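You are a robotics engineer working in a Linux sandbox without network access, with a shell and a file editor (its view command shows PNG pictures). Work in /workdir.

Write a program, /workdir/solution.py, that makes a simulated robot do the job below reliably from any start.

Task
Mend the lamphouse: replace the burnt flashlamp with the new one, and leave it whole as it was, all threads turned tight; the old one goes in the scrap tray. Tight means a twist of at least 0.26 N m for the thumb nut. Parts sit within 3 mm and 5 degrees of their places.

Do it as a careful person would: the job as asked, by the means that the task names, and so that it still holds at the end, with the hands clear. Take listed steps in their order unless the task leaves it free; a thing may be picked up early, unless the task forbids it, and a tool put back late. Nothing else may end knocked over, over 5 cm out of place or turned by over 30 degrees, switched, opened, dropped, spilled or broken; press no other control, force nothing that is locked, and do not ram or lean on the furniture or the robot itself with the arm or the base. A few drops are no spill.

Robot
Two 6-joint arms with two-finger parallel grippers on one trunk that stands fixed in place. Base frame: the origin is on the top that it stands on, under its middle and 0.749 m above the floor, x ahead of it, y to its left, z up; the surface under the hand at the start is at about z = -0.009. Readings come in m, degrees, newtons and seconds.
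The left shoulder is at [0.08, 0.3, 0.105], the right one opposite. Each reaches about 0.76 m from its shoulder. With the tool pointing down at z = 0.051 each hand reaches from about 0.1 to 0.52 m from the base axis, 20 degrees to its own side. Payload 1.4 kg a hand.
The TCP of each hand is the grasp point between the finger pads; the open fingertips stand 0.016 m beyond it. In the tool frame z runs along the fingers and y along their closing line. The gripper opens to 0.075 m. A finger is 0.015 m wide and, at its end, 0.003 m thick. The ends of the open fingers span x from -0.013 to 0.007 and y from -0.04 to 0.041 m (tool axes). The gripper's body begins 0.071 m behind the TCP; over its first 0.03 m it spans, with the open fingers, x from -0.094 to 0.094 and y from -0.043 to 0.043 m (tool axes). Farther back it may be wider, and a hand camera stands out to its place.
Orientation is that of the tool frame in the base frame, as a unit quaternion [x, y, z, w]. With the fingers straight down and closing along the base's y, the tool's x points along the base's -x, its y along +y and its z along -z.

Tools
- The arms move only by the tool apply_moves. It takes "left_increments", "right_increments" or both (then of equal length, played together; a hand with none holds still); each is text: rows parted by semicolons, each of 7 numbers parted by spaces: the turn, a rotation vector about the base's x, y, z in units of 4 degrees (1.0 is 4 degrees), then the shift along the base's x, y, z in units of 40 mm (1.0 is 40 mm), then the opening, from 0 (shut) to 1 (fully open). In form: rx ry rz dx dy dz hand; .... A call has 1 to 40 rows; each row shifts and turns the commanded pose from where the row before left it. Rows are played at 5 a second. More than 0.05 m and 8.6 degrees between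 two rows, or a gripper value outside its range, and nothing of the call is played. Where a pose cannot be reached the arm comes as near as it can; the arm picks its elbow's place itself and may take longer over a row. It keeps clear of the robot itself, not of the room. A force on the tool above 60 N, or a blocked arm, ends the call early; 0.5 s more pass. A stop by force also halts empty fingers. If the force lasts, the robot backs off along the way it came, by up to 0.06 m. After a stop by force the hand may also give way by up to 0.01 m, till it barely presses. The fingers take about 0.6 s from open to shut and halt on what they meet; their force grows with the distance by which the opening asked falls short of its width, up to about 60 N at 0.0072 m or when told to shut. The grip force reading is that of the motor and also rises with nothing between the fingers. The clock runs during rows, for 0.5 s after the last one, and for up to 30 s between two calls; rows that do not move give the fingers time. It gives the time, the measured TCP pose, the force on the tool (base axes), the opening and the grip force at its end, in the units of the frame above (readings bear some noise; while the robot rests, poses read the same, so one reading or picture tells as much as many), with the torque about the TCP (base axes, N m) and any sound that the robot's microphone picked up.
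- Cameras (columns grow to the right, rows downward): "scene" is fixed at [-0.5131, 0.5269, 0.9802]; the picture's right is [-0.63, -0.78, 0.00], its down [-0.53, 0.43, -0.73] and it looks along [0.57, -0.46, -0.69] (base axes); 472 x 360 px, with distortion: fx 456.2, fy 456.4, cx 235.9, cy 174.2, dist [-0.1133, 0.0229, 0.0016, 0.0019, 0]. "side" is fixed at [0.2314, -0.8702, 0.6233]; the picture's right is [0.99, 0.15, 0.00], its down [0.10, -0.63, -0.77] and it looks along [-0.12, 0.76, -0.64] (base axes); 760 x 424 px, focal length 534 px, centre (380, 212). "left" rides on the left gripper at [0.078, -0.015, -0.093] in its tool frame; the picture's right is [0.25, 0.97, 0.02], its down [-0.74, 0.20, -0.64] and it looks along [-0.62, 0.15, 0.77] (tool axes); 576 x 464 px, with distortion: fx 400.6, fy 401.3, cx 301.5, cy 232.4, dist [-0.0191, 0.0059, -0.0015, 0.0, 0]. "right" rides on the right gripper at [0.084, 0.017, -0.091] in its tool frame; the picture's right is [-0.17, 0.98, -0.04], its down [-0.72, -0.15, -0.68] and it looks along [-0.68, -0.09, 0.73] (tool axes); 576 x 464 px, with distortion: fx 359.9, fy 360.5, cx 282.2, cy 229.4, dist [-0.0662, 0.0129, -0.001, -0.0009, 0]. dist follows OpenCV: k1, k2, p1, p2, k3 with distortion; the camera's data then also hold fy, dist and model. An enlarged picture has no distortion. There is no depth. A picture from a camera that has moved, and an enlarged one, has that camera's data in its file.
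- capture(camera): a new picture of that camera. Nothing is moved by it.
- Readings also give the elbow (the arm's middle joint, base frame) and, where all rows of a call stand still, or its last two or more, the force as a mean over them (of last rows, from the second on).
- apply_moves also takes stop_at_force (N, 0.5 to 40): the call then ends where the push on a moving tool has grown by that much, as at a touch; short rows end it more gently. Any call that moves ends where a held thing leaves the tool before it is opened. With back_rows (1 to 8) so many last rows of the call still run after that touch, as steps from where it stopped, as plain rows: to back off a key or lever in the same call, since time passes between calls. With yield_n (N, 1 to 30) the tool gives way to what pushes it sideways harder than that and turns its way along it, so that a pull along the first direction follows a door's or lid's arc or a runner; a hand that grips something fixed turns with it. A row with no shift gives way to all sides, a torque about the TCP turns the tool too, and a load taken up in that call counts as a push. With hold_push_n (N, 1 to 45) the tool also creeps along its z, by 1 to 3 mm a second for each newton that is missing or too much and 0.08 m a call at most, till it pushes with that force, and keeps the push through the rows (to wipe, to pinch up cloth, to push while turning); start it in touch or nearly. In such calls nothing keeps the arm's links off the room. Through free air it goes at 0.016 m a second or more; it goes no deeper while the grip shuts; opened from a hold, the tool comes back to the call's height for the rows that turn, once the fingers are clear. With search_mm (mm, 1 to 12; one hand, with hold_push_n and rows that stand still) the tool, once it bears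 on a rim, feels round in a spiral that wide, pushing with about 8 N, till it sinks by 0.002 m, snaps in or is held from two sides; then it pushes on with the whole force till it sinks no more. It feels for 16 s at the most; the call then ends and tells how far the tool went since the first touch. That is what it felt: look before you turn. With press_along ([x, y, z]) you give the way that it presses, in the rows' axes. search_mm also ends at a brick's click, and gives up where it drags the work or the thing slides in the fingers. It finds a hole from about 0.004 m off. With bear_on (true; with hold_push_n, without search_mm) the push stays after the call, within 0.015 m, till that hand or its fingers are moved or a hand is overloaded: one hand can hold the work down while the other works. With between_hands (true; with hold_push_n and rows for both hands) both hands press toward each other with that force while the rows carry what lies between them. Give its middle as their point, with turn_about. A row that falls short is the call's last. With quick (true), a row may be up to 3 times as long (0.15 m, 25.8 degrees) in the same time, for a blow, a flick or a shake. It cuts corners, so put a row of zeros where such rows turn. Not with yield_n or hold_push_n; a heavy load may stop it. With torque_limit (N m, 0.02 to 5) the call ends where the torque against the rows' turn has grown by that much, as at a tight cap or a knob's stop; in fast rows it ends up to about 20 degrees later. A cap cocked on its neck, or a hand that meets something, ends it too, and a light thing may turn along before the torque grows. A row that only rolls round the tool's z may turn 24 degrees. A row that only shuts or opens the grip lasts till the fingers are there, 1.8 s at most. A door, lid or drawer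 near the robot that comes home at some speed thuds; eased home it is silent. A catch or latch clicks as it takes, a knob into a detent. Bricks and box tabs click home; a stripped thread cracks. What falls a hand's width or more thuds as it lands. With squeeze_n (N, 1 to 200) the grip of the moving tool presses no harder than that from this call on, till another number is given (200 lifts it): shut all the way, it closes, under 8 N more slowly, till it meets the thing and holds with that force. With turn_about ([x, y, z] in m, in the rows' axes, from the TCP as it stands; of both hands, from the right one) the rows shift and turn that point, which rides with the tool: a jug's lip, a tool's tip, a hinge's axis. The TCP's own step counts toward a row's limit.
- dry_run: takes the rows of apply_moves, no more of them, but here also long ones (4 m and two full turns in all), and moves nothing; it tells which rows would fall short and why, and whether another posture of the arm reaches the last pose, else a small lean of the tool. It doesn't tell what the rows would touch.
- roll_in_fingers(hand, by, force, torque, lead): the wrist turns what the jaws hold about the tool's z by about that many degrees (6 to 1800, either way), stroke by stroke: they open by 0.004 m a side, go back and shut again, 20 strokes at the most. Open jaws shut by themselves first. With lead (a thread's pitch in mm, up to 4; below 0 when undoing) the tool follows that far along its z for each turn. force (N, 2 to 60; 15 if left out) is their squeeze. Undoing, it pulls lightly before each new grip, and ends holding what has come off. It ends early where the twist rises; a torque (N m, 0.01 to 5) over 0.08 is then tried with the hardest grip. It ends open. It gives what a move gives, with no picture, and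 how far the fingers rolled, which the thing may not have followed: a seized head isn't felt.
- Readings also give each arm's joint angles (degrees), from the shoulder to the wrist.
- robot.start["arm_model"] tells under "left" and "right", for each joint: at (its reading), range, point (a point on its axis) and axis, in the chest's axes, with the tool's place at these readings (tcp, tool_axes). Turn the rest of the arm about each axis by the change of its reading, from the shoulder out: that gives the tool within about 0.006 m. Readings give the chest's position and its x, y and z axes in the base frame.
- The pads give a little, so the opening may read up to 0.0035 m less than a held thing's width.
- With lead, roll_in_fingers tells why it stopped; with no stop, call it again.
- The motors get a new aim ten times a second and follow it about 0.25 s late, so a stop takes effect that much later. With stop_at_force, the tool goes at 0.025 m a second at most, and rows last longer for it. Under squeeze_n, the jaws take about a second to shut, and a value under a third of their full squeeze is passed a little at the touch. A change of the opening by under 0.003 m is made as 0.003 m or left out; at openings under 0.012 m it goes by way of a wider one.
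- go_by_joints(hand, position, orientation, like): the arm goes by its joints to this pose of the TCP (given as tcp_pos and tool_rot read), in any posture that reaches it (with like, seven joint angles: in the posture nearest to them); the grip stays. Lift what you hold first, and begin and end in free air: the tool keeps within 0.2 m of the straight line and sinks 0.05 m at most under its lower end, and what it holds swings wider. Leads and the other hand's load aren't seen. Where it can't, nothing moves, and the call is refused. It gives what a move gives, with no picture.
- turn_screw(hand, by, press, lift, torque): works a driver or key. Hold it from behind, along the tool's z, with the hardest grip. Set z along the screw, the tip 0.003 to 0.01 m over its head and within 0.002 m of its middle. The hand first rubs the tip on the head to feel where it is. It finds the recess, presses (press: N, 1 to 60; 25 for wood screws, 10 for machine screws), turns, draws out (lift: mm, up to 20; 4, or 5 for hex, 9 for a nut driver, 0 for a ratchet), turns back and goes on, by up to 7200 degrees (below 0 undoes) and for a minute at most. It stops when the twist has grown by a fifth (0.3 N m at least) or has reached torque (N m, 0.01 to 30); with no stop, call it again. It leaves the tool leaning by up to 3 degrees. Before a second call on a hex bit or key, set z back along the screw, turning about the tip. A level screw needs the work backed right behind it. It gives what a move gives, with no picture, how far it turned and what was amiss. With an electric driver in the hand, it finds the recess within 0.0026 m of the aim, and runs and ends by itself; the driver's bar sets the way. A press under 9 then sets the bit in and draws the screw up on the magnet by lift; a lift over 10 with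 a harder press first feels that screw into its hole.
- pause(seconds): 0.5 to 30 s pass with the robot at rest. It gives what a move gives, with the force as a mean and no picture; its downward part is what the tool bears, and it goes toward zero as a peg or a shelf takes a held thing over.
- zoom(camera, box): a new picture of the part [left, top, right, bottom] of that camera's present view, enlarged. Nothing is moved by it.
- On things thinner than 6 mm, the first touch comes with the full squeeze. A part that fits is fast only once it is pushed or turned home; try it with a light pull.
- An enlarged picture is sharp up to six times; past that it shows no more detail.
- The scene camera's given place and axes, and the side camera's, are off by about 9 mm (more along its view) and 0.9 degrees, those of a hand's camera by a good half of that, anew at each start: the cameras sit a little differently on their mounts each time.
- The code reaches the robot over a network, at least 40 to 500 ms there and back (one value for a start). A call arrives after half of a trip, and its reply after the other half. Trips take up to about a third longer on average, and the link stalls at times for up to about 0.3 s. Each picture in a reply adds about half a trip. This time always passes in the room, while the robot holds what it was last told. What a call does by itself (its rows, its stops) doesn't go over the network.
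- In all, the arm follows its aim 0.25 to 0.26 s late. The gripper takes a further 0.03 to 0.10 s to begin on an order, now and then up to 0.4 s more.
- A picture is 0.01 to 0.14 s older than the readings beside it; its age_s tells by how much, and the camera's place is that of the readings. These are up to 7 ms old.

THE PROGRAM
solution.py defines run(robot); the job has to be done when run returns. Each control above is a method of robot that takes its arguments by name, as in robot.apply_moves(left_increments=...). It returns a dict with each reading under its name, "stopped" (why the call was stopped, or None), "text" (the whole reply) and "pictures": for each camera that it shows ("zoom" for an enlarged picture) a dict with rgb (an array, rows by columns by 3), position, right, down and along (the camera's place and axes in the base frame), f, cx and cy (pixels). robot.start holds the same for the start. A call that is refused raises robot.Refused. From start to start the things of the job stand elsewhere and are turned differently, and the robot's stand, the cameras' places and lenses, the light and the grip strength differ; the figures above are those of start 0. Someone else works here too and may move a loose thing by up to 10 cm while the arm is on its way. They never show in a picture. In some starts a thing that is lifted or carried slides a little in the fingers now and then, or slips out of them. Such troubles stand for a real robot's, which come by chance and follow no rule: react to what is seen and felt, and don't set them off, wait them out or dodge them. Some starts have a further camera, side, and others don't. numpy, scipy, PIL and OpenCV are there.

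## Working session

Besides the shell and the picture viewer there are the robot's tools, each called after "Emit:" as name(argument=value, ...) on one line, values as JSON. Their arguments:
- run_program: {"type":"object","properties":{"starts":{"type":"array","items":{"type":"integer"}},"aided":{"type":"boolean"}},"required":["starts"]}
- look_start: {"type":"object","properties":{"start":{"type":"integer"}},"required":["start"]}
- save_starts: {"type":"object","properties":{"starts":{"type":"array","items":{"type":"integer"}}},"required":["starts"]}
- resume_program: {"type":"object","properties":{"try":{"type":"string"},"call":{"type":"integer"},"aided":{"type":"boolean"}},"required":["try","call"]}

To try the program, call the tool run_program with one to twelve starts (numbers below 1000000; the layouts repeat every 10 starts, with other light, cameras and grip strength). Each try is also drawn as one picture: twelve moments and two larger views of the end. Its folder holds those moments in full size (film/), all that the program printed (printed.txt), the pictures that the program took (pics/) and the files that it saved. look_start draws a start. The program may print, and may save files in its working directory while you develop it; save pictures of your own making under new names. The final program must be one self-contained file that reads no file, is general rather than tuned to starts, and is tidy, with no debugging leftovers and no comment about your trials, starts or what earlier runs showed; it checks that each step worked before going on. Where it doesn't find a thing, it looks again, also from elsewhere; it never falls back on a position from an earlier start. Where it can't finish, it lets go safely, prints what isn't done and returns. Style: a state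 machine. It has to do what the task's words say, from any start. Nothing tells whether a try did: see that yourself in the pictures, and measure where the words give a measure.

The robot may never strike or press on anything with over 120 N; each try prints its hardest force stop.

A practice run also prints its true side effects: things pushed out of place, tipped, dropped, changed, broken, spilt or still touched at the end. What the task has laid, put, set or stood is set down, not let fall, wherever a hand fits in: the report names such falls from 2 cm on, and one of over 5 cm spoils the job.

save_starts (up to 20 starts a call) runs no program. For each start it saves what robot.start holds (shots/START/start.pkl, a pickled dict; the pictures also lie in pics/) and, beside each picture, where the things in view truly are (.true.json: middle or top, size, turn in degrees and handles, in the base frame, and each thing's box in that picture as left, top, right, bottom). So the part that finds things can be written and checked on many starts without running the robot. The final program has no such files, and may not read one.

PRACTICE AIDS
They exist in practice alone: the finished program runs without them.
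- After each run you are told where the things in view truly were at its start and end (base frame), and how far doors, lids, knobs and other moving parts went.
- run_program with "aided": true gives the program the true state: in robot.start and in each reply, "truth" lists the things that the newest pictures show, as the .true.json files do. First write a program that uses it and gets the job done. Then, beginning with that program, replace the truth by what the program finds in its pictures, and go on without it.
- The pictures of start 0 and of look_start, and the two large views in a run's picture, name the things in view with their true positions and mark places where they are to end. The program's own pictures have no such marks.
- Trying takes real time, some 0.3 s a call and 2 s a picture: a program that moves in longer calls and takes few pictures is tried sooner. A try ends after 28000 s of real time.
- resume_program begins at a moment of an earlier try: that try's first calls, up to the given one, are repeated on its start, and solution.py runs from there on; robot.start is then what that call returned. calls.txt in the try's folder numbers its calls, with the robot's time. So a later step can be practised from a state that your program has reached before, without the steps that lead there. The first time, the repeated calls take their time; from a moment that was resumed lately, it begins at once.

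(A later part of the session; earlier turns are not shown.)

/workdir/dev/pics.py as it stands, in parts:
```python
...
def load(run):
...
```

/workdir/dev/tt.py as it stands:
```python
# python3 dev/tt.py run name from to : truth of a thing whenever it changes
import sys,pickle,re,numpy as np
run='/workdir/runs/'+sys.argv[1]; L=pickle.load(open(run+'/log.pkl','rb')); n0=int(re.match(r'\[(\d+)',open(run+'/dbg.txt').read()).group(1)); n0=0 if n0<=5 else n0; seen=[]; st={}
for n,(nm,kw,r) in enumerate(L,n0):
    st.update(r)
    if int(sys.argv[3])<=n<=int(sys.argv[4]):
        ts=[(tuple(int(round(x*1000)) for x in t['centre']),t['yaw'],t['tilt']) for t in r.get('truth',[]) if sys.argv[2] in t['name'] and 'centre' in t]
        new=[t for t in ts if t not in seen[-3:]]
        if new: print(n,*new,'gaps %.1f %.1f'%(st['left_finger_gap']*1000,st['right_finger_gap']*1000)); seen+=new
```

Emit:
run_program(starts=[60,53,62,61,63,64,65,66,67,68,69,70], aided=true)

```text
start 60: the program ran to its end; ended at 1569 s after 1024 calls; force stops 0; side effects: none; picture: runs/022_start60/film.png
truly, at the start (base frame, m): lamphouse body middle [0.197, -0.145, 0.033], turned -71.0 degrees; new flashlamp middle [0.114, 0.125, 0.012], turned 58.0 degrees; reflector hood middle [0.197, -0.145, 0.04], turned -71.0 degrees; clamp plate middle [0.197, -0.145, 0.064], turned -71.0 degrees; thumb nut middle [0.169, -0.062, 0.073], turned 103.0 degrees; thumb nut middle [0.226, -0.227, 0.072], turned -31.0 degrees; scrap top [0.269, -0.371, -0.005], turned -78.0 degrees; scrap tray middle [0.269, -0.371, 0.005], turned -78.0 degrees; leaflet middle [0.379, -0.069, 0.124], turned -81.0 degrees; leaflet middle [0.567, 0.015, 0.124], turned 99.0 degrees; lamp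 cradle middle [0.114, 0.125, 0.001], turned -122.0 degrees; white flat box left lid wing middle [0.705, 0.168, -0.007], turned to 0.0 degrees (shut 90.0, open 0.0); cage parts tray middle [0.528, 0.611, 0.008], turned -81.0 degrees; white flat box lid flap middle [0.782, 0.275, -0.007], turned to 0.0 degrees (shut 90.0, open 0.0); white flat box left back ear middle [0.711, 0.062, -0.007], turned to 0.0 degrees (shut 90.0, open 0.0); white flat box lid middle [0.796, 0.179, -0.007], turned to 0.0 degrees (shut 90.0, open 0.0)
truly, at the end (base frame, m): lamphouse body middle [0.197, -0.145, 0.033], turned -71.0 degrees; new flashlamp middle [0.197, -0.145, 0.04], turned 109.0 degrees; reflector hood middle [0.197, -0.144, 0.04], turned -72.0 degrees; clamp plate middle [0.198, -0.144, 0.064], turned -71.0 degrees; thumb nut middle [0.169, -0.062, 0.071], turned -118.0 degrees; thumb nut middle [0.225, -0.227, 0.071], turned 140.0 degrees; burnt flashlamp middle [0.263, -0.371, 0.001], turned 102.0 degrees; scrap top [0.262, -0.372, -0.005], turned -78.0 degrees; scrap tray middle [0.262, -0.372, 0.005], turned -78.0 degrees; yellow coax plug middle [0.273, -0.747, -0.002], turned -81.0 degrees; yellow coax lead middle [0.174, -0.788, -0.006]; lamp cradle middle [0.113, 0.126, 0.001], turned -122.0 degrees; cage plate middle [0.122, 0.822, -0.003], turned -77.0 degrees; yellow coax plug middle [0.281, -0.798, -0.002], turned -81.0 degrees; cage plate middle [0.216, 0.837, -0.003], turned -87.0 degrees; cage parts tray middle [0.528, 0.611, 0.008], turned -81.0 degrees
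truly, parts that move: white flat box left lid wing turns from 90 (shut) to 0 (open) degrees: 0 at the start, 0 to 0 on the way, 0 at the end; white flat box lid flap turns from 90 (shut) to 0 (open) degrees: 0 at the start, 0 to 0 on the way, 0 at the end; white flat box left back ear turns from 90 (shut) to 0 (open) degrees: 0 at the start, 0 to 0 on the way, 0 at the end; white flat box lid turns from 90 (shut) to 0 (open) degrees: 0 at the start, 0 to 0 on the way, 0 at the end; white flat box left front ear turns from 90 (shut) to 0 (open) degrees: -0 at the start, -0 to -0 on the way, -0 at the end
The lamphouse is mended.
sim 1568.7 calls 1024 real 1816 cpu 100

start 53: the program ran to its end; ended at 1574 s after 956 calls; force stops 0; side effects: none; picture: runs/022_start53/film.png
truly, at the start (base frame, m): lamphouse body middle [0.16, 0.123, 0.04], turned -100.0 degrees; new flashlamp middle [0.212, 0.374, 0.018], turned 72.0 degrees; reflector hood middle [0.16, 0.123, 0.048], turned -100.0 degrees; clamp plate middle [0.16, 0.123, 0.073], turned -100.0 degrees; thumb nut middle [0.175, 0.213, 0.082], turned 171.0 degrees; thumb nut middle [0.145, 0.033, 0.08], turned -100.0 degrees; scrap top [0.18, -0.135, 0.0], turned -96.0 degrees; lamp cradle middle [0.213, 0.374, 0.007], turned -108.0 degrees; leaflet middle [0.389, 0.102, 0.129], turned -101.0 degrees; scrap tray middle [0.18, -0.135, 0.01], turned -96.0 degrees; leaflet middle [0.595, 0.117, 0.129], turned 79.0 degrees; white flat box left front ear middle [0.703, -0.098, -0.002], turned to -0.0 degrees (shut 90.0, open 0.0); white tray middle [0.67, -0.544, 0.011], turned 52.0 degrees; grating case middle [0.774, -0.256, 0.011], turned -160.0 degrees; yellow coax plug middle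 [0.057, -0.498, 0.003], turned -101.0 degrees; white flat box inner wall middle [0.792, -0.174, -0.002], turned to 0.0 degrees (shut 90.0, open 0.0)
truly, at the end (base frame, m): lamphouse body middle [0.16, 0.123, 0.04], turned -100.0 degrees; new flashlamp middle [0.16, 0.123, 0.048], turned -100.0 degrees; reflector hood middle [0.16, 0.123, 0.048], turned -99.0 degrees; clamp plate middle [0.16, 0.123, 0.073], turned -100.0 degrees; thumb nut middle [0.175, 0.213, 0.08], turned 106.0 degrees; thumb nut middle [0.145, 0.033, 0.08], turned -85.0 degrees; burnt flashlamp middle [0.183, -0.137, 0.007], turned -96.0 degrees; scrap top [0.174, -0.133, 0.0], turned -96.0 degrees; yellow coax plug middle [0.057, -0.498, 0.003], turned -101.0 degrees; lamp cradle middle [0.211, 0.374, 0.007], turned -108.0 degrees; yellow coax plug middle [0.047, -0.549, 0.003], turned -101.0 degrees; yellow coax lead middle [-0.05, -0.503, -0.001]; scrap tray middle [0.174, -0.133, 0.01], turned -96.0 degrees; leaflet middle [0.389, 0.102, 0.129], turned -101.0 degrees
truly, parts that move: white flat box left front ear turns from 90 (shut) to 0 (open) degrees: -0 at the start, -0 to -0 on the way, -0 at the end; white flat box inner wall turns from 90 (shut) to 0 (open) degrees: 0 at the start, 0 to 0 on the way, 0 at the end; white flat box left lid wing turns from 90 (shut) to 0 (open) degrees: 0 at the start, 0 to 0 on the way, 0 at the end
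The lamphouse is mended.
sim 1573.8 calls 956 real 1732 cpu 65

start 62: the program ran to its end; ended at 1408 s after 974 calls; force stops 0; side effects: none; picture: runs/022_start62/film.png
truly, at the start (base frame, m): lamphouse body middle [0.153, 0.0, 0.036], turned -82.0 degrees; new flashlamp middle [0.186, 0.252, 0.015], turned 129.0 degrees; reflector hood middle [0.153, 0.0, 0.044], turned -82.0 degrees; clamp plate middle [0.153, 0.0, 0.068], turned -82.0 degrees; thumb nut middle [0.14, 0.089, 0.078], turned -164.0 degrees; thumb nut middle [0.166, -0.088, 0.077], turned 45.0 degrees; scrap top [0.239, -0.321, -0.002], turned -78.0 degrees; lamp cradle middle [0.187, 0.252, 0.004], turned -51.0 degrees; scrap tray middle [0.239, -0.321, 0.007], turned -78.0 degrees; leaflet middle [0.353, -0.034, 0.127], turned -81.0 degrees; leaflet middle [0.541, 0.052, 0.127], turned 99.0 degrees; cage parts tray middle [0.443, 0.607, 0.012], turned -112.0 degrees; white flat box left lid wing middle [0.677, 0.206, -0.005], turned to 0.0 degrees (shut 90.0, open 0.0); yellow coax lead middle [0.154, -0.754, -0.003]
truly, at the end (base frame, m): lamphouse body middle [0.152, 0.0, 0.036], turned -83.0 degrees; new flashlamp middle [0.152, 0.0, 0.044], turned 97.0 degrees; reflector hood middle [0.152, 0.001, 0.044], turned -84.0 degrees; clamp plate middle [0.153, 0.001, 0.068], turned -83.0 degrees; thumb nut middle [0.142, 0.089, 0.076], turned -106.0 degrees; thumb nut middle [0.162, -0.088, 0.076], turned 148.0 degrees; burnt flashlamp middle [0.237, -0.322, 0.004], turned -77.0 degrees; scrap top [0.239, -0.321, -0.002], turned -78.0 degrees; scrap tray middle [0.239, -0.321, 0.007], turned -78.0 degrees; lamp cradle middle [0.187, 0.252, 0.004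], turned -51.0 degrees; yellow coax plug middle [0.252, -0.712, 0.001], turned -81.0 degrees; yellow coax lead middle [0.154, -0.754, -0.003]; cage parts tray middle [0.443, 0.607, 0.012], turned -112.0 degrees; yellow coax plug middle [0.26, -0.763, 0.001], turned -81.0 degrees; cage plate middle [0.183, 0.871, 0.0], turned -87.0 degrees
truly, parts that move: white flat box left lid wing turns from 90 (shut) to 0 (open) degrees: 0 at the start, 0 to 0 on the way, 0 at the end; white flat box lid turns from 90 (shut) to 0 (open) degrees: 0 at the start, 0 to 0 on the way, 0 at the end; white flat box left front ear turns from 90 (shut) to 0 (open) degrees: -0 at the start, -0 to -0 on the way, -0 at the end
The lamphouse is mended.
sim 1407.6 calls 974 real 1609 cpu 79

start 61: the program ran to its end; ended at 1004 s after 719 calls; force stops 0; side effects: none; picture: runs/022_start61/film.png
truly, at the start (base frame, m): lamphouse body middle [0.182, 0.236, 0.028], turned -112.0 degrees; new flashlamp middle [0.244, 0.429, 0.009], turned 28.0 degrees; reflector hood middle [0.182, 0.236, 0.035], turned -112.0 degrees; clamp plate middle [0.182, 0.236, 0.056], turned -112.0 degrees; thumb nut middle [0.211, 0.309, 0.063], turned -112.0 degrees; thumb nut middle [0.152, 0.163, 0.064], turned 12.0 degrees; scrap top [0.163, -0.085, -0.006], turned -101.0 degrees; leaflet middle [0.378, 0.164, 0.123], turned -102.0 degrees; lamp cradle middle [0.244, 0.428, 0.0], turned -152.0 degrees; leaflet middle [0.584, 0.177, 0.123], turned 78.0 degrees; white tray middle [0.669, -0.435, 0.004], turned 78.0 degrees; scrap tray middle [0.163, -0.085, 0.004], turned -101.0 degrees; grating case middle [0.742, -0.183, 0.004], turned 161.0 degrees; yellow coax plug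 middle [0.04, -0.433, -0.002], turned -102.0 degrees; white flat box left front ear middle [0.69, -0.039, -0.008], turned to -0.0 degrees (shut 90.0, open 0.0); yellow coax plug middle [0.029, -0.483, -0.002], turned -102.0 degrees
truly, at the end (base frame, m): lamphouse body middle [0.182, 0.236, 0.028], turned -112.0 degrees; new flashlamp middle [0.182, 0.237, 0.035], turned 68.0 degrees; reflector hood middle [0.244, 0.123, 0.006], turned 67.0 degrees; clamp plate middle [0.416, 0.484, -0.001], turned -147.0 degrees; thumb nut middle [0.336, 0.511, -0.002], turned -171.0 degrees; thumb nut middle [0.157, 0.062, -0.002], turned -112.0 degrees; burnt flashlamp middle [0.164, -0.085, 0.0], turned 79.0 degrees; scrap top [0.163, -0.085, -0.006], turned -101.0 degrees; lamp cradle middle [0.244, 0.428, 0.0], turned -152.0 degrees; yellow coax plug middle [0.04, -0.433, -0.002], turned -102.0 degrees; yellow coax plug middle [0.029, -0.483, -0.002], turned -102.0 degrees; yellow coax lead middle [-0.067, -0.437, -0.007]; leaflet middle [0.378, 0.164, 0.123], turned -102.0 degrees; scrap tray middle [0.163, -0.085, 0.004], turned -101.0 degrees
truly, parts that move: white flat box left front ear turns from 90 (shut) to 0 (open) degrees: -0 at the start, -0 to -0 on the way, -0 at the end; white flat box left lid wing turns from 90 (shut) to 0 (open) degrees: 0 at the start, 0 to 0 on the way, 0 at the end; white flat box left side turns from 90 (shut) to 0 (open) degrees: -0 at the start, -0 to -0 on the way, -0 at the end
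While trying to fit the reflector hood: the left hand was stopped: stopped in row 9 (left hand): the held thing left the tool; the commanded pose is now the measured one.
While trying to get ready again: the reflector hood is nowhere to be seen.
While trying to get ready again: the reflector hood is nowhere to be seen.
While trying to get ready again: the reflector hood is nowhere to be seen.
While trying to fit the reflector hood: no hand can bring the reflector hood there.
Not done: fit the reflector hood; fit the clamp plate; screw on the first thumb nut; screw on the second thumb nut; draw the second thumb nut snug; tighten the first thumb nut; tighten the second thumb nut; try both thumb nuts again; look the work over.
sim 1003.9 calls 719 real 1033 cpu 63

start 63: the program ran to its end; ended at 1516 s after 1060 calls; force stops 0; side effects: none; picture: runs/022_start63/film.png
truly, at the start (base frame, m): lamphouse body middle [0.16, 0.123, 0.04], turned -100.0 degrees; new flashlamp middle [0.212, 0.374, 0.018], turned 72.0 degrees; reflector hood middle [0.16, 0.123, 0.048], turned -100.0 degrees; clamp plate middle [0.16, 0.123, 0.073], turned -100.0 degrees; thumb nut middle [0.175, 0.213, 0.082], turned 171.0 degrees; thumb nut middle [0.145, 0.033, 0.08], turned -100.0 degrees; scrap top [0.18, -0.135, 0.0], turned -96.0 degrees; lamp cradle middle [0.213, 0.374, 0.007], turned -108.0 degrees; leaflet middle [0.389, 0.102, 0.129], turned -101.0 degrees; scrap tray middle [0.18, -0.135, 0.01], turned -96.0 degrees; leaflet middle [0.595, 0.117, 0.129], turned 79.0 degrees; white flat box left front ear middle [0.703, -0.098, -0.002], turned to -0.0 degrees (shut 90.0, open 0.0); white tray middle [0.67, -0.544, 0.011], turned 52.0 degrees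; grating case middle [0.774, -0.256, 0.011], turned -160.0 degrees; yellow coax plug middle [0.057, -0.498, 0.003], turned -101.0 degrees; white flat box inner wall middle [0.792, -0.174, -0.002], turned to 0.0 degrees (shut 90.0, open 0.0)
truly, at the end (base frame, m): lamphouse body middle [0.152, 0.125, 0.04], turned -111.0 degrees; new flashlamp middle [0.152, 0.125, 0.048], turned -110.0 degrees; reflector hood middle [0.153, 0.125, 0.048], turned -111.0 degrees; clamp plate middle [0.153, 0.124, 0.073], turned -111.0 degrees; thumb nut middle [0.185, 0.21, 0.08], turned 37.0 degrees; thumb nut middle [0.12, 0.039, 0.08], turned -107.0 degrees; burnt flashlamp middle [0.181, -0.137, 0.007], turned -97.0 degrees; scrap top [0.181, -0.134, 0.0], turned -97.0 degrees; yellow coax plug middle [0.057, -0.498, 0.003], turned -101.0 degrees; lamp cradle middle [0.213, 0.374, 0.007], turned -108.0 degrees; yellow coax plug middle [0.047, -0.549, 0.003], turned -101.0 degrees; yellow coax lead middle [-0.05, -0.503, -0.001]; scrap tray middle [0.181, -0.134, 0.01], turned -97.0 degrees; leaflet middle [0.389, 0.102, 0.129], turned -101.0 degrees
truly, parts that move: white flat box left front ear turns from 90 (shut) to 0 (open) degrees: -0 at the start, -0 to -0 on the way, -0 at the end; white flat box inner wall turns from 90 (shut) to 0 (open) degrees: 0 at the start, 0 to 0 on the way, 0 at the end; white flat box left lid wing turns from 90 (shut) to 0 (open) degrees: 0 at the start, 0 to 0 on the way, 0 at the end
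While trying to tighten the first thumb nut: the lamphouse turns along with the first thumb nut.
The lamphouse is mended.
sim 1515.9 calls 1060 real 1780 cpu 110

start 64: the program ran to its end; ended at 1493 s after 1019 calls; force stops 0; side effects: none; picture: runs/022_start64/film.png
truly, at the start (base frame, m): 
truly, at the end (base frame, m): lamphouse body middle [0.204, 0.113, 0.035], turned -107.0 degrees; new flashlamp middle [0.204, 0.114, 0.042], turned -107.0 degrees; reflector hood middle [0.204, 0.113, 0.042], turned -107.0 degrees; clamp plate middle [0.204, 0.113, 0.064], turned -107.0 degrees; thumb nut middle [0.227, 0.191, 0.07], turned 80.0 degrees; thumb nut middle [0.18, 0.036, 0.07], turned -114.0 degrees; burnt flashlamp middle [0.188, -0.207, 0.006], turned -94.0 degrees; scrap top [0.189, -0.205, 0.0], turned -94.0 degrees; yellow coax plug middle [0.076, -0.575, 0.003], turned -100.0 degrees; lamp cradle middle [0.276, 0.338, 0.006], turned -102.0 degrees; yellow coax plug middle [0.067, -0.626, 0.003], turned -100.0 degrees; yellow coax lead middle [-0.03, -0.583, -0.001]; scrap tray middle [0.189, -0.205, 0.009], turned -94.0 degrees
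While trying to tighten the first thumb nut: the lamphouse turns along with the first thumb nut.
The lamphouse is mended.
sim 1493.3 calls 1019 real 1797 cpu 92

start 65: the program ran to its end; ended at 1621 s after 1237 calls; force stops 0; side effects: none; picture: runs/022_start65/film.png
truly, at the start (base frame, m): lamphouse body middle [0.186, 0.088, 0.034], turned -91.0 degrees; new flashlamp middle [0.187, 0.361, 0.015], turned 99.0 degrees; reflector hood middle [0.186, 0.088, 0.041], turned -91.0 degrees; clamp plate middle [0.186, 0.089, 0.063], turned -91.0 degrees; thumb nut middle [0.188, 0.169, 0.069], turned -91.0 degrees; thumb nut middle [0.185, 0.008, 0.07], turned 151.0 degrees; scrap top [0.206, -0.189, 0.0], turned -92.0 degrees; lamp cradle middle [0.187, 0.361, 0.005], turned -81.0 degrees; scrap tray middle [0.206, -0.189, 0.01], turned -92.0 degrees; leaflet middle [0.378, 0.084, 0.128], turned -92.0 degrees; leaflet middle [0.579, 0.13, 0.128], turned 88.0 degrees; white flat box left front ear middle [0.72, -0.065, -0.003], turned to -0.0 degrees (shut 90.0, open 0.0); white tray middle [0.765, -0.458, 0.011], turned 88.0 degrees; yellow coax plug middle [0.142, -0.613, 0.003], turned -92.0 degrees
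truly, at the end (base frame, m): lamphouse body middle [0.18, 0.094, 0.034], turned -98.0 degrees; new flashlamp middle [0.18, 0.093, 0.041], turned -98.0 degrees; reflector hood middle [0.181, 0.094, 0.041], turned -98.0 degrees; clamp plate middle [0.181, 0.093, 0.063], turned -98.0 degrees; thumb nut middle [0.192, 0.173, 0.07], turned -2.0 degrees; thumb nut middle [0.168, 0.014, 0.069], turned 99.0 degrees; burnt flashlamp middle [0.207, -0.191, 0.006], turned -93.0 degrees; scrap top [0.208, -0.189, 0.0], turned -93.0 degrees; yellow coax plug middle [0.144, -0.561, 0.003], turned -92.0 degrees; lamp cradle middle [0.184, 0.36, 0.005], turned -81.0 degrees; yellow coax plug middle [0.142, -0.613, 0.003], turned -92.0 degrees; yellow coax lead middle [0.04, -0.583, -0.002]; scrap tray middle [0.208, -0.189, 0.01], turned -93.0 degrees; leaflet middle [0.378, 0.084, 0.128], turned -92.0 degrees
truly, parts that move: white flat box left front ear turns from 90 (shut) to 0 (open) degrees: -0 at the start, -0 to -0 on the way, -0 at the end; white flat box left lid wing turns from 90 (shut) to 0 (open) degrees: 0 at the start, 0 to 0 on the way, 0 at the end
While trying to screw on the second thumb nut: the aim has moved.
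While trying to tighten the second thumb nut: the lamphouse turns along with the second thumb nut.
The lamphouse is mended.
sim 1620.5 calls 1237 real 1936 cpu 115

start 66: the program ran to its end; ended at 1240 s after 927 calls; force stops 0; side effects: none; picture: runs/022_start66/film.png
truly, at the start (base frame, m): lamphouse body middle [0.231, 0.127, 0.038], turned -105.0 degrees; new flashlamp middle [0.25, 0.413, 0.016], turned 79.0 degrees; reflector hood middle [0.231, 0.127, 0.046], turned -105.0 degrees; clamp plate middle [0.231, 0.127, 0.071], turned -105.0 degrees; thumb nut middle [0.254, 0.215, 0.078], turned -105.0 degrees; thumb nut middle [0.208, 0.039, 0.079], turned -126.0 degrees; scrap top [0.189, -0.157, -0.001], turned -94.0 degrees; lamp cradle middle [0.251, 0.412, 0.006], turned -101.0 degrees; leaflet middle [0.395, 0.089, 0.127], turned -101.0 degrees; scrap tray middle [0.189, -0.157, 0.009], turned -94.0 degrees; leaflet middle [0.6, 0.105, 0.127], turned 79.0 degrees; white flat box left front ear middle [0.71, -0.109, -0.004], turned to -0.0 degrees (shut 90.0, open 0.0); grating case middle [0.783, -0.252, 0.008], turned 172.0 degrees; yellow coax plug middle [0.067, -0.513, 0.002], turned -101.0 degrees; white tray middle [0.742, -0.517, 0.011], turned 112.0 degrees; white flat box inner wall middle [0.799, -0.185, -0.004], turned to 0.0 degrees (shut 90.0, open 0.0)
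truly, at the end (base frame, m): lamphouse body middle [0.23, 0.127, 0.038], turned -105.0 degrees; new flashlamp middle [0.23, 0.127, 0.046], turned -105.0 degrees; reflector hood middle [0.231, 0.128, 0.046], turned -104.0 degrees; clamp plate middle [0.231, 0.127, 0.071], turned -104.0 degrees; thumb nut middle [0.254, 0.215, 0.078], turned -103.0 degrees; thumb nut middle [0.207, 0.039, 0.078], turned 31.0 degrees; burnt flashlamp middle [0.189, -0.159, 0.005], turned -94.0 degrees; scrap top [0.189, -0.157, -0.001], turned -94.0 degrees; yellow coax plug middle [0.067, -0.513, 0.002], turned -101.0 degrees; lamp cradle middle [0.251, 0.412, 0.006], turned -101.0 degrees; yellow coax plug middle [0.057, -0.564, 0.002], turned -101.0 degrees; yellow coax lead middle [-0.04, -0.519, -0.003]; scrap tray middle [0.189, -0.157, 0.009], turned -94.0 degrees
truly, parts that move: white flat box left front ear turns from 90 (shut) to 0 (open) degrees: -0 at the start, -0 to -0 on the way, -0 at the end; white flat box inner wall turns from 90 (shut) to 0 (open) degrees: 0 at the start, 0 to 0 on the way, 0 at the end
The lamphouse is mended.
sim 1239.5 calls 927 real 1484 cpu 68

start 67: the program ran to its end; ended at 1383 s after 1037 calls; force stops 0; side effects: none; picture: runs/022_start67/film.png
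truly, at the start (base frame, m): lamphouse body middle [0.135, 0.062, 0.032], turned -102.0 degrees; new flashlamp middle [0.196, 0.397, 0.011], turned 110.0 degrees; reflector hood middle [0.135, 0.062, 0.04], turned -102.0 degrees; clamp plate middle [0.135, 0.062, 0.064], turned -102.0 degrees; thumb nut middle [0.154, 0.147, 0.071], turned -102.0 degrees; thumb nut middle [0.116, -0.024, 0.072], turned 102.0 degrees; scrap top [0.207, -0.234, -0.005], turned -93.0 degrees; lamp cradle middle [0.196, 0.396, 0.001], turned -70.0 degrees; scrap tray middle [0.207, -0.234, 0.005], turned -93.0 degrees; leaflet middle [0.373, 0.061, 0.123], turned -91.0 degrees; leaflet middle [0.573, 0.112, 0.123], turned 89.0 degrees; white flat box left front ear middle [0.718, -0.079, -0.008], turned to -0.0 degrees (shut 90.0, open 0.0); white tray middle [0.773, -0.471, 0.007], turned 89.0 degrees; grating case middle [0.814, -0.25, 0.005], turned 125.0 degrees; yellow coax plug middle [0.154, -0.642, -0.002], turned -91.0 degrees
truly, at the end (base frame, m): lamphouse body middle [0.135, 0.062, 0.032], turned -108.0 degrees; new flashlamp middle [0.135, 0.063, 0.04], turned -108.0 degrees; reflector hood middle [0.136, 0.062, 0.04], turned -108.0 degrees; clamp plate middle [0.136, 0.062, 0.063], turned -108.0 degrees; thumb nut middle [0.162, 0.145, 0.071], turned 123.0 degrees; thumb nut middle [0.109, -0.021, 0.071], turned -155.0 degrees; burnt flashlamp middle [0.207, -0.235, 0.001], turned -92.0 degrees; scrap top [0.202, -0.234, -0.005], turned -93.0 degrees; lamp cradle middle [0.194, 0.396, 0.001], turned -70.0 degrees; yellow coax plug middle [0.155, -0.59, -0.002], turned -91.0 degrees; yellow coax plug middle [0.154, -0.642, -0.002], turned -91.0 degrees; yellow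 coax lead middle [0.051, -0.614, -0.007]; scrap tray middle [0.202, -0.234, 0.005], turned -93.0 degrees
truly, parts that move: white flat box left front ear turns from 90 (shut) to 0 (open) degrees: -0 at the start, -0 to -0 on the way, -0 at the end
While trying to tighten the second thumb nut: the lamphouse turns along with the second thumb nut.
The lamphouse is mended.
sim 1383.1 calls 1037 real 1687 cpu 80

start 68: the program ran to its end; ended at 1233 s after 975 calls; force stops 0; side effects: none; picture: runs/022_start68/film.png
truly, at the start (base frame, m): lamphouse body middle [0.207, 0.04, 0.037], turned -103.0 degrees; new flashlamp middle [0.285, 0.358, 0.017], turned 132.0 degrees; reflector hood middle [0.207, 0.04, 0.044], turned -103.0 degrees; clamp plate middle [0.207, 0.04, 0.067], turned -103.0 degrees; thumb nut middle [0.226, 0.122, 0.076], turned 125.0 degrees; thumb nut middle [0.187, -0.042, 0.075], turned 174.0 degrees; scrap top [0.198, -0.227, 0.001], turned -91.0 degrees; lamp cradle middle [0.285, 0.358, 0.007], turned -48.0 degrees; scrap tray middle [0.198, -0.227, 0.011], turned -91.0 degrees; leaflet middle [0.381, 0.045, 0.13], turned -96.0 degrees; leaflet middle [0.584, 0.08, 0.13], turned 84.0 degrees; grating case middle [0.807, -0.316, 0.01], turned 129.0 degrees; white flat box inner wall middle [0.809, -0.191, -0.002], turned to 0.0 degrees (shut 90.0, open 0.0); white flat box left side middle [0.724, -0.017, -0.002], turned to -0.0 degrees (shut 90.0, open 0.0)
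truly, at the end (base frame, m): lamphouse body middle [0.205, 0.041, 0.037], turned -104.0 degrees; new flashlamp middle [0.205, 0.041, 0.044], turned -103.0 degrees; reflector hood middle [0.205, 0.041, 0.044], turned -104.0 degrees; clamp plate middle [0.205, 0.042, 0.067], turned -104.0 degrees; thumb nut middle [0.225, 0.122, 0.074], turned 148.0 degrees; thumb nut middle [0.185, -0.041, 0.074], turned -112.0 degrees; burnt flashlamp middle [0.196, -0.229, 0.007], turned -91.0 degrees; scrap top [0.197, -0.227, 0.001], turned -91.0 degrees; yellow coax plug middle [0.109, -0.585, 0.004], turned -96.0 degrees; lamp cradle middle [0.283, 0.357, 0.007], turned -49.0 degrees; yellow coax plug middle [0.104, -0.636, 0.004], turned -96.0 degrees; yellow coax lead middle [0.003, -0.6, 0.0]; scrap tray middle [0.197, -0.227, 0.011], turned -91.0 degrees
truly, parts that move: white flat box inner wall turns from 90 (shut) to 0 (open) degrees: 0 at the start, 0 to 0 on the way, 0 at the end; white flat box left side turns from 90 (shut) to 0 (open) degrees: -0 at the start, -0 to -0 on the way, -0 at the end; white flat box left front ear turns from 90 (shut) to 0 (open) degrees: -0 at the start, -0 to -0 on the way, -0 at the end; white flat box lid flap turns from 90 (shut) to 0 (open) degrees: 0 at the start, 0 to 0 on the way, 0 at the end; white flat box lid turns from 90 (shut) to 0 (open) degrees: 0 at the start, 0 to 0 on the way, 0 at the end
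The lamphouse is mended.
sim 1232.7 calls 975 real 1457 cpu 66

start 69: the program ran to its end; ended at 1412 s after 852 calls; force stops 0; side effects: none; picture: runs/022_start69/film.png
truly, at the start (base frame, m): lamphouse body middle [0.236, 0.177, 0.037], turned -107.0 degrees; new flashlamp middle [0.23, 0.421, 0.015], turned 56.0 degrees; reflector hood middle [0.236, 0.177, 0.045], turned -107.0 degrees; clamp plate middle [0.236, 0.177, 0.07], turned -107.0 degrees; thumb nut middle [0.262, 0.264, 0.078], turned 35.0 degrees; thumb nut middle [0.209, 0.09, 0.078], turned 35.0 degrees; scrap top [0.168, -0.105, -0.002], turned -105.0 degrees; lamp cradle middle [0.23, 0.421, 0.005], turned -124.0 degrees; leaflet middle [0.395, 0.125, 0.127], turned -105.0 degrees; scrap tray middle [0.168, -0.105, 0.007], turned -105.0 degrees; white tray middle [0.627, -0.511, 0.008], turned 103.0 degrees; leaflet middle [0.601, 0.127, 0.127], turned 75.0 degrees; grating case middle [0.732, -0.283, 0.008], turned 138.0 degrees; white flat box left front ear middle [0.696, -0.094, -0.005], turned to -0.0 degrees (shut 90.0, open 0.0); white flat box inner wall middle [0.78, -0.175, -0.005], turned to 0.0 degrees (shut 90.0, open 0.0); white flat box wall top middle [0.787, -0.148, -0.005], turned to -0.0 degrees (shut 90.0, open 0.0)
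truly, at the end (base frame, m): lamphouse body middle [0.236, 0.177, 0.037], turned -107.0 degrees; new flashlamp middle [0.236, 0.177, 0.045], turned 73.0 degrees; reflector hood middle [0.236, 0.177, 0.045], turned -107.0 degrees; clamp plate middle [0.235, 0.176, 0.07], turned -107.0 degrees; thumb nut middle [0.262, 0.264, 0.077], turned -78.0 degrees; thumb nut middle [0.209, 0.09, 0.077], turned -6.0 degrees; burnt flashlamp middle [0.167, -0.103, 0.004], turned 75.0 degrees; scrap top [0.168, -0.105, -0.002], turned -105.0 degrees; lamp cradle middle [0.229, 0.421, 0.005], turned -123.0 degrees; yellow coax plug middle [0.027, -0.455, 0.001], turned -105.0 degrees; yellow coax plug middle [0.014, -0.505, 0.001], turned -105.0 degrees; yellow coax lead middle [-0.08, -0.453, -0.003]; scrap tray middle [0.168, -0.105, 0.007], turned -105.0 degrees; leaflet middle [0.395, 0.125, 0.127], turned -105.0 degrees
truly, parts that move: white flat box left front ear turns from 90 (shut) to 0 (open) degrees: -0 at the start, -0 to -0 on the way, -0 at the end; white flat box inner wall turns from 90 (shut) to 0 (open) degrees: 0 at the start, 0 to 0 on the way, 0 at the end; white flat box wall top turns from 90 (shut) to 0 (open) degrees: -0 at the start, -0 to -0 on the way, -0 at the end
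The lamphouse is mended.
sim 1412.0 calls 852 real 1546 cpu 71

start 70: the program ran to its end; ended at 1318 s after 930 calls; force stops 0; side effects: none; picture: runs/022_start70/film.png
truly, at the start (base frame, m): lamphouse body middle [0.197, -0.145, 0.033], turned -71.0 degrees; new flashlamp middle [0.114, 0.125, 0.012], turned 58.0 degrees; reflector hood middle [0.197, -0.145, 0.04], turned -71.0 degrees; clamp plate middle [0.197, -0.145, 0.064], turned -71.0 degrees; thumb nut middle [0.169, -0.062, 0.073], turned 103.0 degrees; thumb nut middle [0.226, -0.227, 0.072], turned -31.0 degrees; scrap top [0.269, -0.371, -0.005], turned -78.0 degrees; scrap tray middle [0.269, -0.371, 0.005], turned -78.0 degrees; leaflet middle [0.379, -0.069, 0.124], turned -81.0 degrees; leaflet middle [0.567, 0.015, 0.124], turned 99.0 degrees; lamp cradle middle [0.114, 0.125, 0.001], turned -122.0 degrees; white flat box left lid wing middle [0.705, 0.168, -0.007], turned to 0.0 degrees (shut 90.0, open 0.0); cage parts tray middle [0.528, 0.611, 0.008], turned -81.0 degrees; white flat box lid flap middle [0.782, 0.275, -0.007], turned to 0.0 degrees (shut 90.0, open 0.0); white flat box lid middle [0.796, 0.179, -0.007], turned to 0.0 degrees (shut 90.0, open 0.0)
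truly, at the end (base frame, m): lamphouse body middle [0.197, -0.145, 0.033], turned -71.0 degrees; new flashlamp middle [0.197, -0.145, 0.04], turned 109.0 degrees; reflector hood middle [0.198, -0.145, 0.04], turned -71.0 degrees; clamp plate middle [0.198, -0.144, 0.064], turned -71.0 degrees; thumb nut middle [0.169, -0.062, 0.071], turned -146.0 degrees; thumb nut middle [0.226, -0.227, 0.071], turned 127.0 degrees; burnt flashlamp middle [0.261, -0.372, 0.001], turned 102.0 degrees; scrap top [0.262, -0.372, -0.005], turned -78.0 degrees; scrap tray middle [0.262, -0.372, 0.005], turned -78.0 degrees; yellow coax plug middle [0.273, -0.747, -0.002], turned -81.0 degrees; yellow coax lead middle [0.174, -0.788, -0.006]; lamp cradle middle [0.113, 0.126, 0.001], turned -122.0 degrees; cage plate middle [0.122, 0.822, -0.003], turned -77.0 degrees; yellow coax plug middle [0.281, -0.798, -0.002], turned -81.0 degrees; cage plate middle [0.216, 0.837, -0.003], turned -87.0 degrees; cage parts tray middle [0.528, 0.611, 0.008], turned -81.0 degrees
truly, parts that move: white flat box left lid wing turns from 90 (shut) to 0 (open) degrees: 0 at the start, 0 to 0 on the way, 0 at the end; white flat box lid flap turns from 90 (shut) to 0 (open) degrees: 0 at the start, 0 to 0 on the way, 0 at the end; white flat box lid turns from 90 (shut) to 0 (open) degrees: 0 at the start, 0 to 0 on the way, 0 at the end; white flat box left front ear turns from 90 (shut) to 0 (open) degrees: -0 at the start, -0 to -0 on the way, -0 at the end
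The lamphouse is mended.
sim 1318.3 calls 930 real 1507 cpu 104
```

```bash
cd /workdir
grep -n -E "=====|TROUBLE|!" runs/022_start61/dbg.txt | tail -14 | cut -c1-200; python3 dev/tt.py 022_start61 hood 300 720; python3 - <<'E'
import pickle
L=pickle.load(open('/workdir/runs/022_start61/log.pkl','rb'))
print([t for t in L[-1][2]['truth'] if 'hood' in t['name']] or [t for l in L for t in l[2].get('truth',[]) if 'hood' in t['name']][-1])
E
```

```text
353:[361 501s] ===== 6 lift off the reflector hood failures 0 scale 0.925
381:[392 546s] ===== 7 lay the burnt flashlamp in the scrap tray failures 0 scale 0.925
409:[422 590s] ===== 8 fit the new flashlamp failures 0 scale 0.927
447:[462 642s] ===== 9 fit the reflector hood failures 0 scale 0.927
467:[480 667s]     ! apply_moves {'stopped': 'stopped in row 9 (left hand): the held thing left the tool; the commanded pose is now the measured one', 'stopped in row 9 (left hand)': 'the held thing l
468:[480 667s]     TROUBLE the left hand was stopped: stopped in row 9 (left hand): the held thing left the tool; the commanded pose is now the measured one
470:[480 667s] ===== 9 fit the reflector hood failures 1 scale 0.927
541:[546 747s]   TROUBLE the reflector hood is nowhere to be seen
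543:[546 747s] ===== 9 fit the reflector hood failures 2 scale 0.927
624:[629 870s]  TROUBLE the reflector hood is nowhere to be seen
626:[629 870s] ===== 9 fit the reflector hood failures 3 scale 0.927
690:[695 969s]  TROUBLE the reflector hood is nowhere to be seen
692:[695 969s] ===== 9 fit the reflector hood failures 4 scale 0.927
722:[714 994s]   TROUBLE no hand can bring the reflector hood there
300 ((182, 236, 35), -112.0, 0) gaps 40.3 74.4
372 ((181, 236, 35), -112.0, 0) gaps 31.1 74.4
373 ((181, 237, 38), -112.0, 0) gaps 31.1 74.4
374 ((181, 237, 46), -112.0, 0) gaps 31.1 74.4
375 ((179, 237, 55), -112.0, 0) gaps 31.1 74.4
376 ((180, 236, 62), -112.0, 0) gaps 31.1 74.4
379 ((218, 83, 40), 73.0, 1) gaps 31.1 74.4
381 ((217, 84, 20), 73.0, 0) gaps 31.1 74.4
383 ((217, 83, 15), 73.0, 1) gaps 31.1 74.4
384 ((218, 84, 11), 73.0, 0) gaps 31.1 74.4
385 ((218, 84, 8), 73.0, 1) gaps 31.1 74.4
386 ((217, 84, 5), 73.0, 0) gaps 31.1 74.4
387 ((218, 84, 4), 73.0, 0) gaps 31.1 74.4
475 ((218, 83, 4), 73.0, 0) gaps 31.1 74.4
476 ((218, 84, 7), 73.0, 1) gaps 31.1 74.4
477 ((218, 84, 15), 73.0, 0) gaps 31.1 74.4
480 ((244, 123, 6), 67.0, 90) gaps 0.0 74.4
[{'name': 'reflector hood', 'centre': [0.244, 0.123, 0.006], 'size': [0.132, 0.032, 0.026], 'yaw': 67.0, 'tilt': 90, 'foot_top_z': [-0.009, 0.022]}]
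```

```bash
cd /workdir; cat src/55_view.py; cat src/40_belief.py
```

```text
# ----------------------------------------------------------------------------- seeking things in a picture

CELL = 0.004
CHART = np.stack(np.meshgrid(np.arange(-0.1, 0.55, CELL), np.arange(-0.65, 0.65, CELL), 0, indexing="ij"), -1)[:, :, 0]


def peaks(score, least, size, count=3):
    """The indices of the highest summits."""
    at = np.argwhere((score == ndimage.maximum_filter(score, size)) & (score > least))
    return at[np.argsort(-score[tuple(at.T)])[:count]]


class View:
    """A picture, read as a chart of the table."""

    def __init__(self, room, camera, points=None):
        self.room, self.camera, self.picture = room, camera, camera.shoot(points)

    def chart(self, height, skip=()):
        """The colours at this height over the table, and where nothing known but skip hides them."""
        T = self.camera.pose()
        points = apply(self.room.belief.pose(), CHART + height * EZ)
        local = apply(inv(T), points)
        pixels = self.picture.project(local)
        shown = self.picture.shows(pixels) & (local[..., 2] > 0.03)
        rays, distance = unit(local[shown]), norm(local[shown])
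        screens = [(thing.solid, inv(T) @ thing.placed()) for thing in self.room.screens(skip)]
        clear = first_hit(screens, rays)[0] > distance + 0.03
        for arm in [arm for arm in self.room.arms if arm is not self.camera.arm]:
            for centre in apply(inv(T), np.vstack([arm.limb(arm.q, link, 8) for link in (1, 2)])):
                along = np.clip(rays @ centre, 0, distance)
                clear &= centre @ centre - along * (2 * rays @ centre - along) > 0.045 ** 2
        shown[shown] = clear
        return self.picture.colours(pixels), shown

    def bare(self):
        """Where the chart shows the bare table."""
        rgb, shown = self.chart(0)
        shown &= self.room.among_things()
        if shown.sum() < 500:
            return np.zeros_like(shown)
        tone = np.log((rgb + 5) / (np.percentile(rgb[shown], 60, axis=0) + 5))
        rough = ndimage.morphological_gradient(tone.mean(-1), 3)
        return shown & (np.ptp(tone, axis=-1) < 0.2) & (np.abs(tone.mean(-1) + 0.15) < 0.5) & (rough < 0.3)

    def guesses(self, thing):
        """Scores and poses on the table where the picture shows something like the thing's mark."""
        if thing.mark is None:
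            return self.leaflet_guesses()
        stuff, length, width, height = thing.mark
        rgb, shown = self.chart(height * MM, self.room.pile(thing))
        like = looks_like(rgb, stuff) * shown
        if stuff in (PLAIN, DARK):
            around = cv2.medianBlur(np.clip(rgb, 0, 255).astype(np.uint8), 15).astype(float)
            like *= ramp(norm(rgb - around) / (norm(around) + 10), 0.06, 0.2 if stuff == PLAIN else 0.5)
        yaws = thing.heading + np.arange(-90, 90, 6) * DEG
        patch = np.moveaxis(np.mgrid[-30:31, -30:31, 0:1], 0, -1)[:, :, 0] * CELL / MM
        score = []
        for yaw in yaws:
            beyond = (np.abs(patch @ rot(EZ * yaw))[..., :2] - np.array([length, width]) * thing.scale() / 2).max(-1)
            inside, ring = ramp(beyond, 2, -2), (beyond > 7) & (beyond < 18)
            score.append((cv2.filter2D(like, -1, 1.4 * inside - ring) - cv2.filter2D(0.4 * shown, -1, inside))
                         / inside.sum())
        best = np.max(score, 0)
        return [(best[i, j], flat(CHART[i, j] + thing.lift(), yaws[np.array(score)[:, i, j].argmax()]))
                for i, j in peaks(best, 0.12, 9)]

    def leaflet_guesses(self):
        """Scores and poses on the table where the picture shows something like the leaflet's print."""
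        back = inv(self.camera.pose()) @ self.room.belief.pose()
        square = 0.015 * self.picture.focal[0] / norm(apply(back, (0.35, 0, 0.1)))
        grey = self.picture.rgb.min(2) + 10
        ink = 1 - grey / cv2.morphologyEx(grey, cv2.MORPH_CLOSE, np.ones((int(4.5 * square),) * 2))
        if self.camera.arm:
            ink[self.room.blind_spots(self.camera.arm)] = 0.1
        ink = cv2.GaussianBlur(ink, (0, 0), 0.35 * square)
        printed = np.float32([[int(digit) for digit in row] for row in LEAFLET_INK.replace(".", "0").split()])
        printed = cv2.resize(printed, None, fx=2, fy=2)
        across, yaws, ranges = np.arange(-700, 700, 7.5), np.arange(-134, -45, 4) * DEG, np.arange(0.2, 0.52, 0.012)
        strip = on_leaflet(across, np.arange(296, 0, -7.5)[:, None]) * MM
        score = np.zeros((len(yaws), len(ranges), len(across) - printed.shape[1] + 1))
        for i, j in np.ndindex(score.shape[:2]):
            T = back @ spin(EZ, yaws[i]) @ pose(EY * ranges[j])
            if inv(T)[1, 3] < 0:
                pixels = self.picture.project(apply(T, strip)).astype(np.float32)
                seen = cv2.remap(ink, pixels, None, cv2.INTER_LINEAR, borderValue=0.1)
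                score[i, j] = cv2.matchTemplate(seen, printed, cv2.TM_CCOEFF_NORMED)[0]
        return [(score[i, j, k], spin(EZ, yaws[i]) @ pose(((across[k] + 206) * MM, ranges[j], 0)))
                for i, j, k in peaks(score, 0.35, 5)]


# ----------------------------------------------------------------------------- what the robot believes

class Belief:
    """One Kalman filter over the errors of arms and cameras, the parts' scale and the things' poses."""

    def __init__(self):
        self.x, self.P = np.zeros(0), np.zeros((0, 0))
        self.random = np.random.default_rng(0)
        self.table_slot = self.add([0.008])

    def add(self, sigma):
        slot = slice(len(self.x), len(self.x) + len(sigma))
        self.x, self.P = np.pad(self.x, (0, len(sigma))), np.pad(self.P, (0, len(sigma)))
        self.loosen(slot, sigma)
        return slot

    def loosen(self, slot, sigma, keep=1.0):
        """Keeps that share of what is known of a slot, and adds doubt."""
        self.x, self.P = self.x.copy(), self.P.copy()
        self.x[slot] *= keep
        self.P[slot] *= keep
        self.P[:, slot] *= keep
        self.P[slot, slot] += np.diag(np.square(sigma))

    def value(self, slot, x=None):
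        return (self.x if x is None else x)[..., slot]

    def pose(self, x=None):
        """The frame of the table's top."""
        return pose(EZ * (self.value(self.table_slot, x) - 0.007))

    def match(self, picture, camera, things, screens, within):
        """Fits the things' edges to those within that distance. Nothing is believed until the Match is accepted."""
        def seen(x, which):
            back = inv(camera.pose(x))
            return np.array([back @ thing.placed(x) for thing in which])

        def outlines(x):
            placed = list(zip([thing.solid for thing in things + screens], seen(x, things + screens)))
            return [Outline(picture, solid, T, placed) for solid, T in placed[:len(things)]]

        root = np.linalg.cholesky(self.P + 1e-14 * np.eye(len(self.x)))
        z, reach = np.zeros(len(self.x)), None
        while True:
            x = self.x + root @ z
            lines = outlines(x)
            shown = [k for k, line in enumerate(lines) if line.count]
            if sum(line.count for line in lines) < 12:
                return Match(self, things, lines)
            changes = np.moveaxis(seen(x + 1e-3 * root.T, things) - seen(x, things)[:, None], 1, -1)[:, :3] / 1e-3
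            slopes = np.vstack([lines[k].slopes(changes[k]) for k in shown])
            blur = np.mean([lines[k].blur for k in shown])
            widest = np.clip(within * picture.focal[0] / np.median(norm(lines[shown[0]].points)), 8, 80)
            reach = reach / 2.2 if reach else np.clip(2.5 * np.percentile(norm(slopes), 85), 6 * blur, widest)
            for k in shown:
                lines[k].search(max(reach, 3 * blur))
            place, strength, weight = [np.concatenate([getattr(lines[k], name) for k in shown])
                                       for name in ("place", "strength", "weight")]
            ways = np.linalg.eigh(slopes.T @ slopes)[1][:, -6 * len(shown):]
            slopes = slopes @ ways
            starts = self.random.normal(size=(int(2 * reach) if reach > 4 * blur else 0, ways.shape[1]))
            starts *= np.minimum(1.2, 0.4 * reach / np.sqrt(np.square(starts @ slopes.T).mean(1)))[:, None]
            step, trust = align(slopes, place, strength, weight, -z @ ways,
                                np.vstack([np.zeros(ways.shape[1]), starts]),
                                np.geomspace(max(reach / 4, blur), max(reach / 25, blur), 14))
            z = z + ways @ step
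            if reach < 3 * blur:
                break
        x = self.x + root @ z
        known = ways @ ((slopes.T * (0.5 * trust / blur ** 2)) @ slopes) @ ways.T
        return Match(self, things, outlines(x), x, root @ np.linalg.solve(np.eye(len(z)) + known, root.T), norm(z))


class Match:
    """A fit to one picture: the belief it leads to, and which of the expected edges were found."""

    def __init__(self, belief, things, lines, x=None, P=None, surprise=0.0):
        self.belief, self.lines, self.x, self.P, self.surprise = belief, lines, x, P, surprise
        self.tally = {thing: np.zeros((2, 2)) for thing in things}
        for thing, line in zip(things, lines):
            if line.count and x is not None:
                groups = np.stack([line.lengthwise, ~line.lengthwise], 1)
                self.tally[thing] = np.array([line.weight * line.support(), line.weight]) @ groups

    def count(self, *things):
        """The edges found and expected, each lengthwise and crosswise."""
        return sum(self.tally[thing] for thing in things or self.tally)

    def share(self, *things):
        found, expected = self.count(*things)
        return ((found + 3 * found.sum() / (expected.sum() + 0.5)) / (expected + 3)).min()

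    def merit(self):
        found, expected = self.count().sum(1)
        return 2 * found - expected

    def beats(self, other, share):
        """Whether it finds clearly more edges than another fit does."""
        return self.merit() > other.merit() + 2 + share * min(self.count()[1].sum(), 30)

    def good(self, least):
        return self.share() >= least and self.surprise < 7

    def accept(self):
        self.belief.x, self.belief.P = self.x, (self.P + self.P.T) / 2


class Thing:
    """A solid whose pose is known against a parent: the table, another thing or a hand.

    Without a parent it has yet to be found. size is the slot of its scale. Its mark is the patch
    of colour by which it is sought: stuff, length, width and height over the table in mm. It is
    sought within a quarter turn of its heading."""

    def __init__(self, belief, name, solid, size, mark=None):
        self.belief, self.name, self.solid, self.size, self.mark = belief, name, solid, size, mark
        self.parent, self.base, self.heading = None, np.eye(4), -TURN / 4
        self.slot = belief.add(spread(1, 1))

    def put(self, parent, base, sigma):
        """Against another thing, base is given at scale 1."""
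        self.parent, self.base = parent, base
        self.belief.loosen(self.slot, sigma, keep=0)

    def doubt(self, shift, turn):
        self.belief.loosen(self.slot, spread(shift, turn))

    def scales(self, x=None):
        return np.ones(3) + self.belief.value(self.size, x)

    def scale(self):
        return self.scales().mean()

    def spot(self, base, x=None):
        """The pose in the room of a place on this thing."""
        return self.pose(x) @ pose(self.scales(x) * base[..., :3, 3], base[..., :3, :3])

    def pose(self, x=None):
        origin = self.parent.spot(self.base, x) if isinstance(self.parent, Thing) else self.parent.pose(x) @ self.base
        return origin @ nudge(self.belief.value(self.slot, x))

    def placed(self, x=None):
        """The map from the solid's own measures into the room."""
        return self.pose(x) @ pose(R=self.scales(x)[..., None] * np.eye(3))

    def rim(self, step=0.015):
        return apply(self.placed(), self.solid.frame(step))

    def distance(self, points):
        return self.solid.distance(apply(np.linalg.inv(self.placed()), points)) * self.scale()

    def lift(self):
        """How far over the table its frame is when it lies there."""
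        return max(-self.solid.bounds()[0][2], 0) * EZ

    def lowest(self):
        """The thing at the bottom of the pile that this one is in."""
        return self.parent.lowest() if isinstance(self.parent, Thing) else self


class Part(Thing):
    """A thing that the hands take, by its width and with the fingertips at the height tips.

    It belongs at seat on the lamphouse, and is guided for the last way down, which is entry.
    sway tells how much it tends to shift and tip between the fingers."""

    def __init__(self, *described, seat, entry, width, tips, squeeze, sway=1.0, round_about=False):
        super().__init__(*described)
        self.seat, self.entry, self.width, self.tips, self.squeeze = pose(seat), entry, width, tips, squeeze
        self.turns = spin(EZ, np.linspace(0, TURN, 18 if round_about else 2, endpoint=False))
        self.sway, self.haunts = sway, []

    def opening(self):
        return self.width * self.scale() + 0.015


class Camera:
    """A camera on an arm or in the room, whose given place is a little off."""

    def __init__(self, robot, belief, name, arm=None):
        self.robot, self.belief, self.name, self.arm = robot, belief, name, arm
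        self.lens = Picture(robot.capture(camera=name)["pictures"][name])
        self.mount = inv(arm.read_pose(arm.q)) @ self.lens.given if arm else self.lens.given
        self.slot = belief.add(spread((4, 4, 6), 0.3) if arm else spread((7, 7, 12), 0.9))

    def pose(self, x=None, q=None):
        bracket = self.arm.pose(x, q) @ inv(Arm.TO_FINGERS) if self.arm else np.eye(4)
        return bracket @ self.mount @ nudge(self.belief.value(self.slot, x))

    def shoot(self, points=None):
        """A new picture, enlarged around these points of the room if there are any."""
        if points is None:
            data = self.robot.capture(camera=self.name)["pictures"][self.name]
        else:
            size = self.lens.size
            pixels = np.clip(self.lens.project(apply(inv(self.pose()), points)), 0, size)
            half = size / 2 * np.clip(((np.ptp(pixels, axis=0) + 30) / size).max(), 1 / 6, 0.9)
            middle = np.clip((pixels.min(0) + pixels.max(0)) / 2, half, size - half)
            box = [int(v) for v in (*(middle - half), *(middle + half))]
            data = self.robot.zoom(camera=self.name, box=box)["pictures"]["zoom"]
        picture = Picture(data, self.lens.gain)
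        if self.arm:
            self.arm.note(picture.given @ inv(self.mount))
        return picture
```

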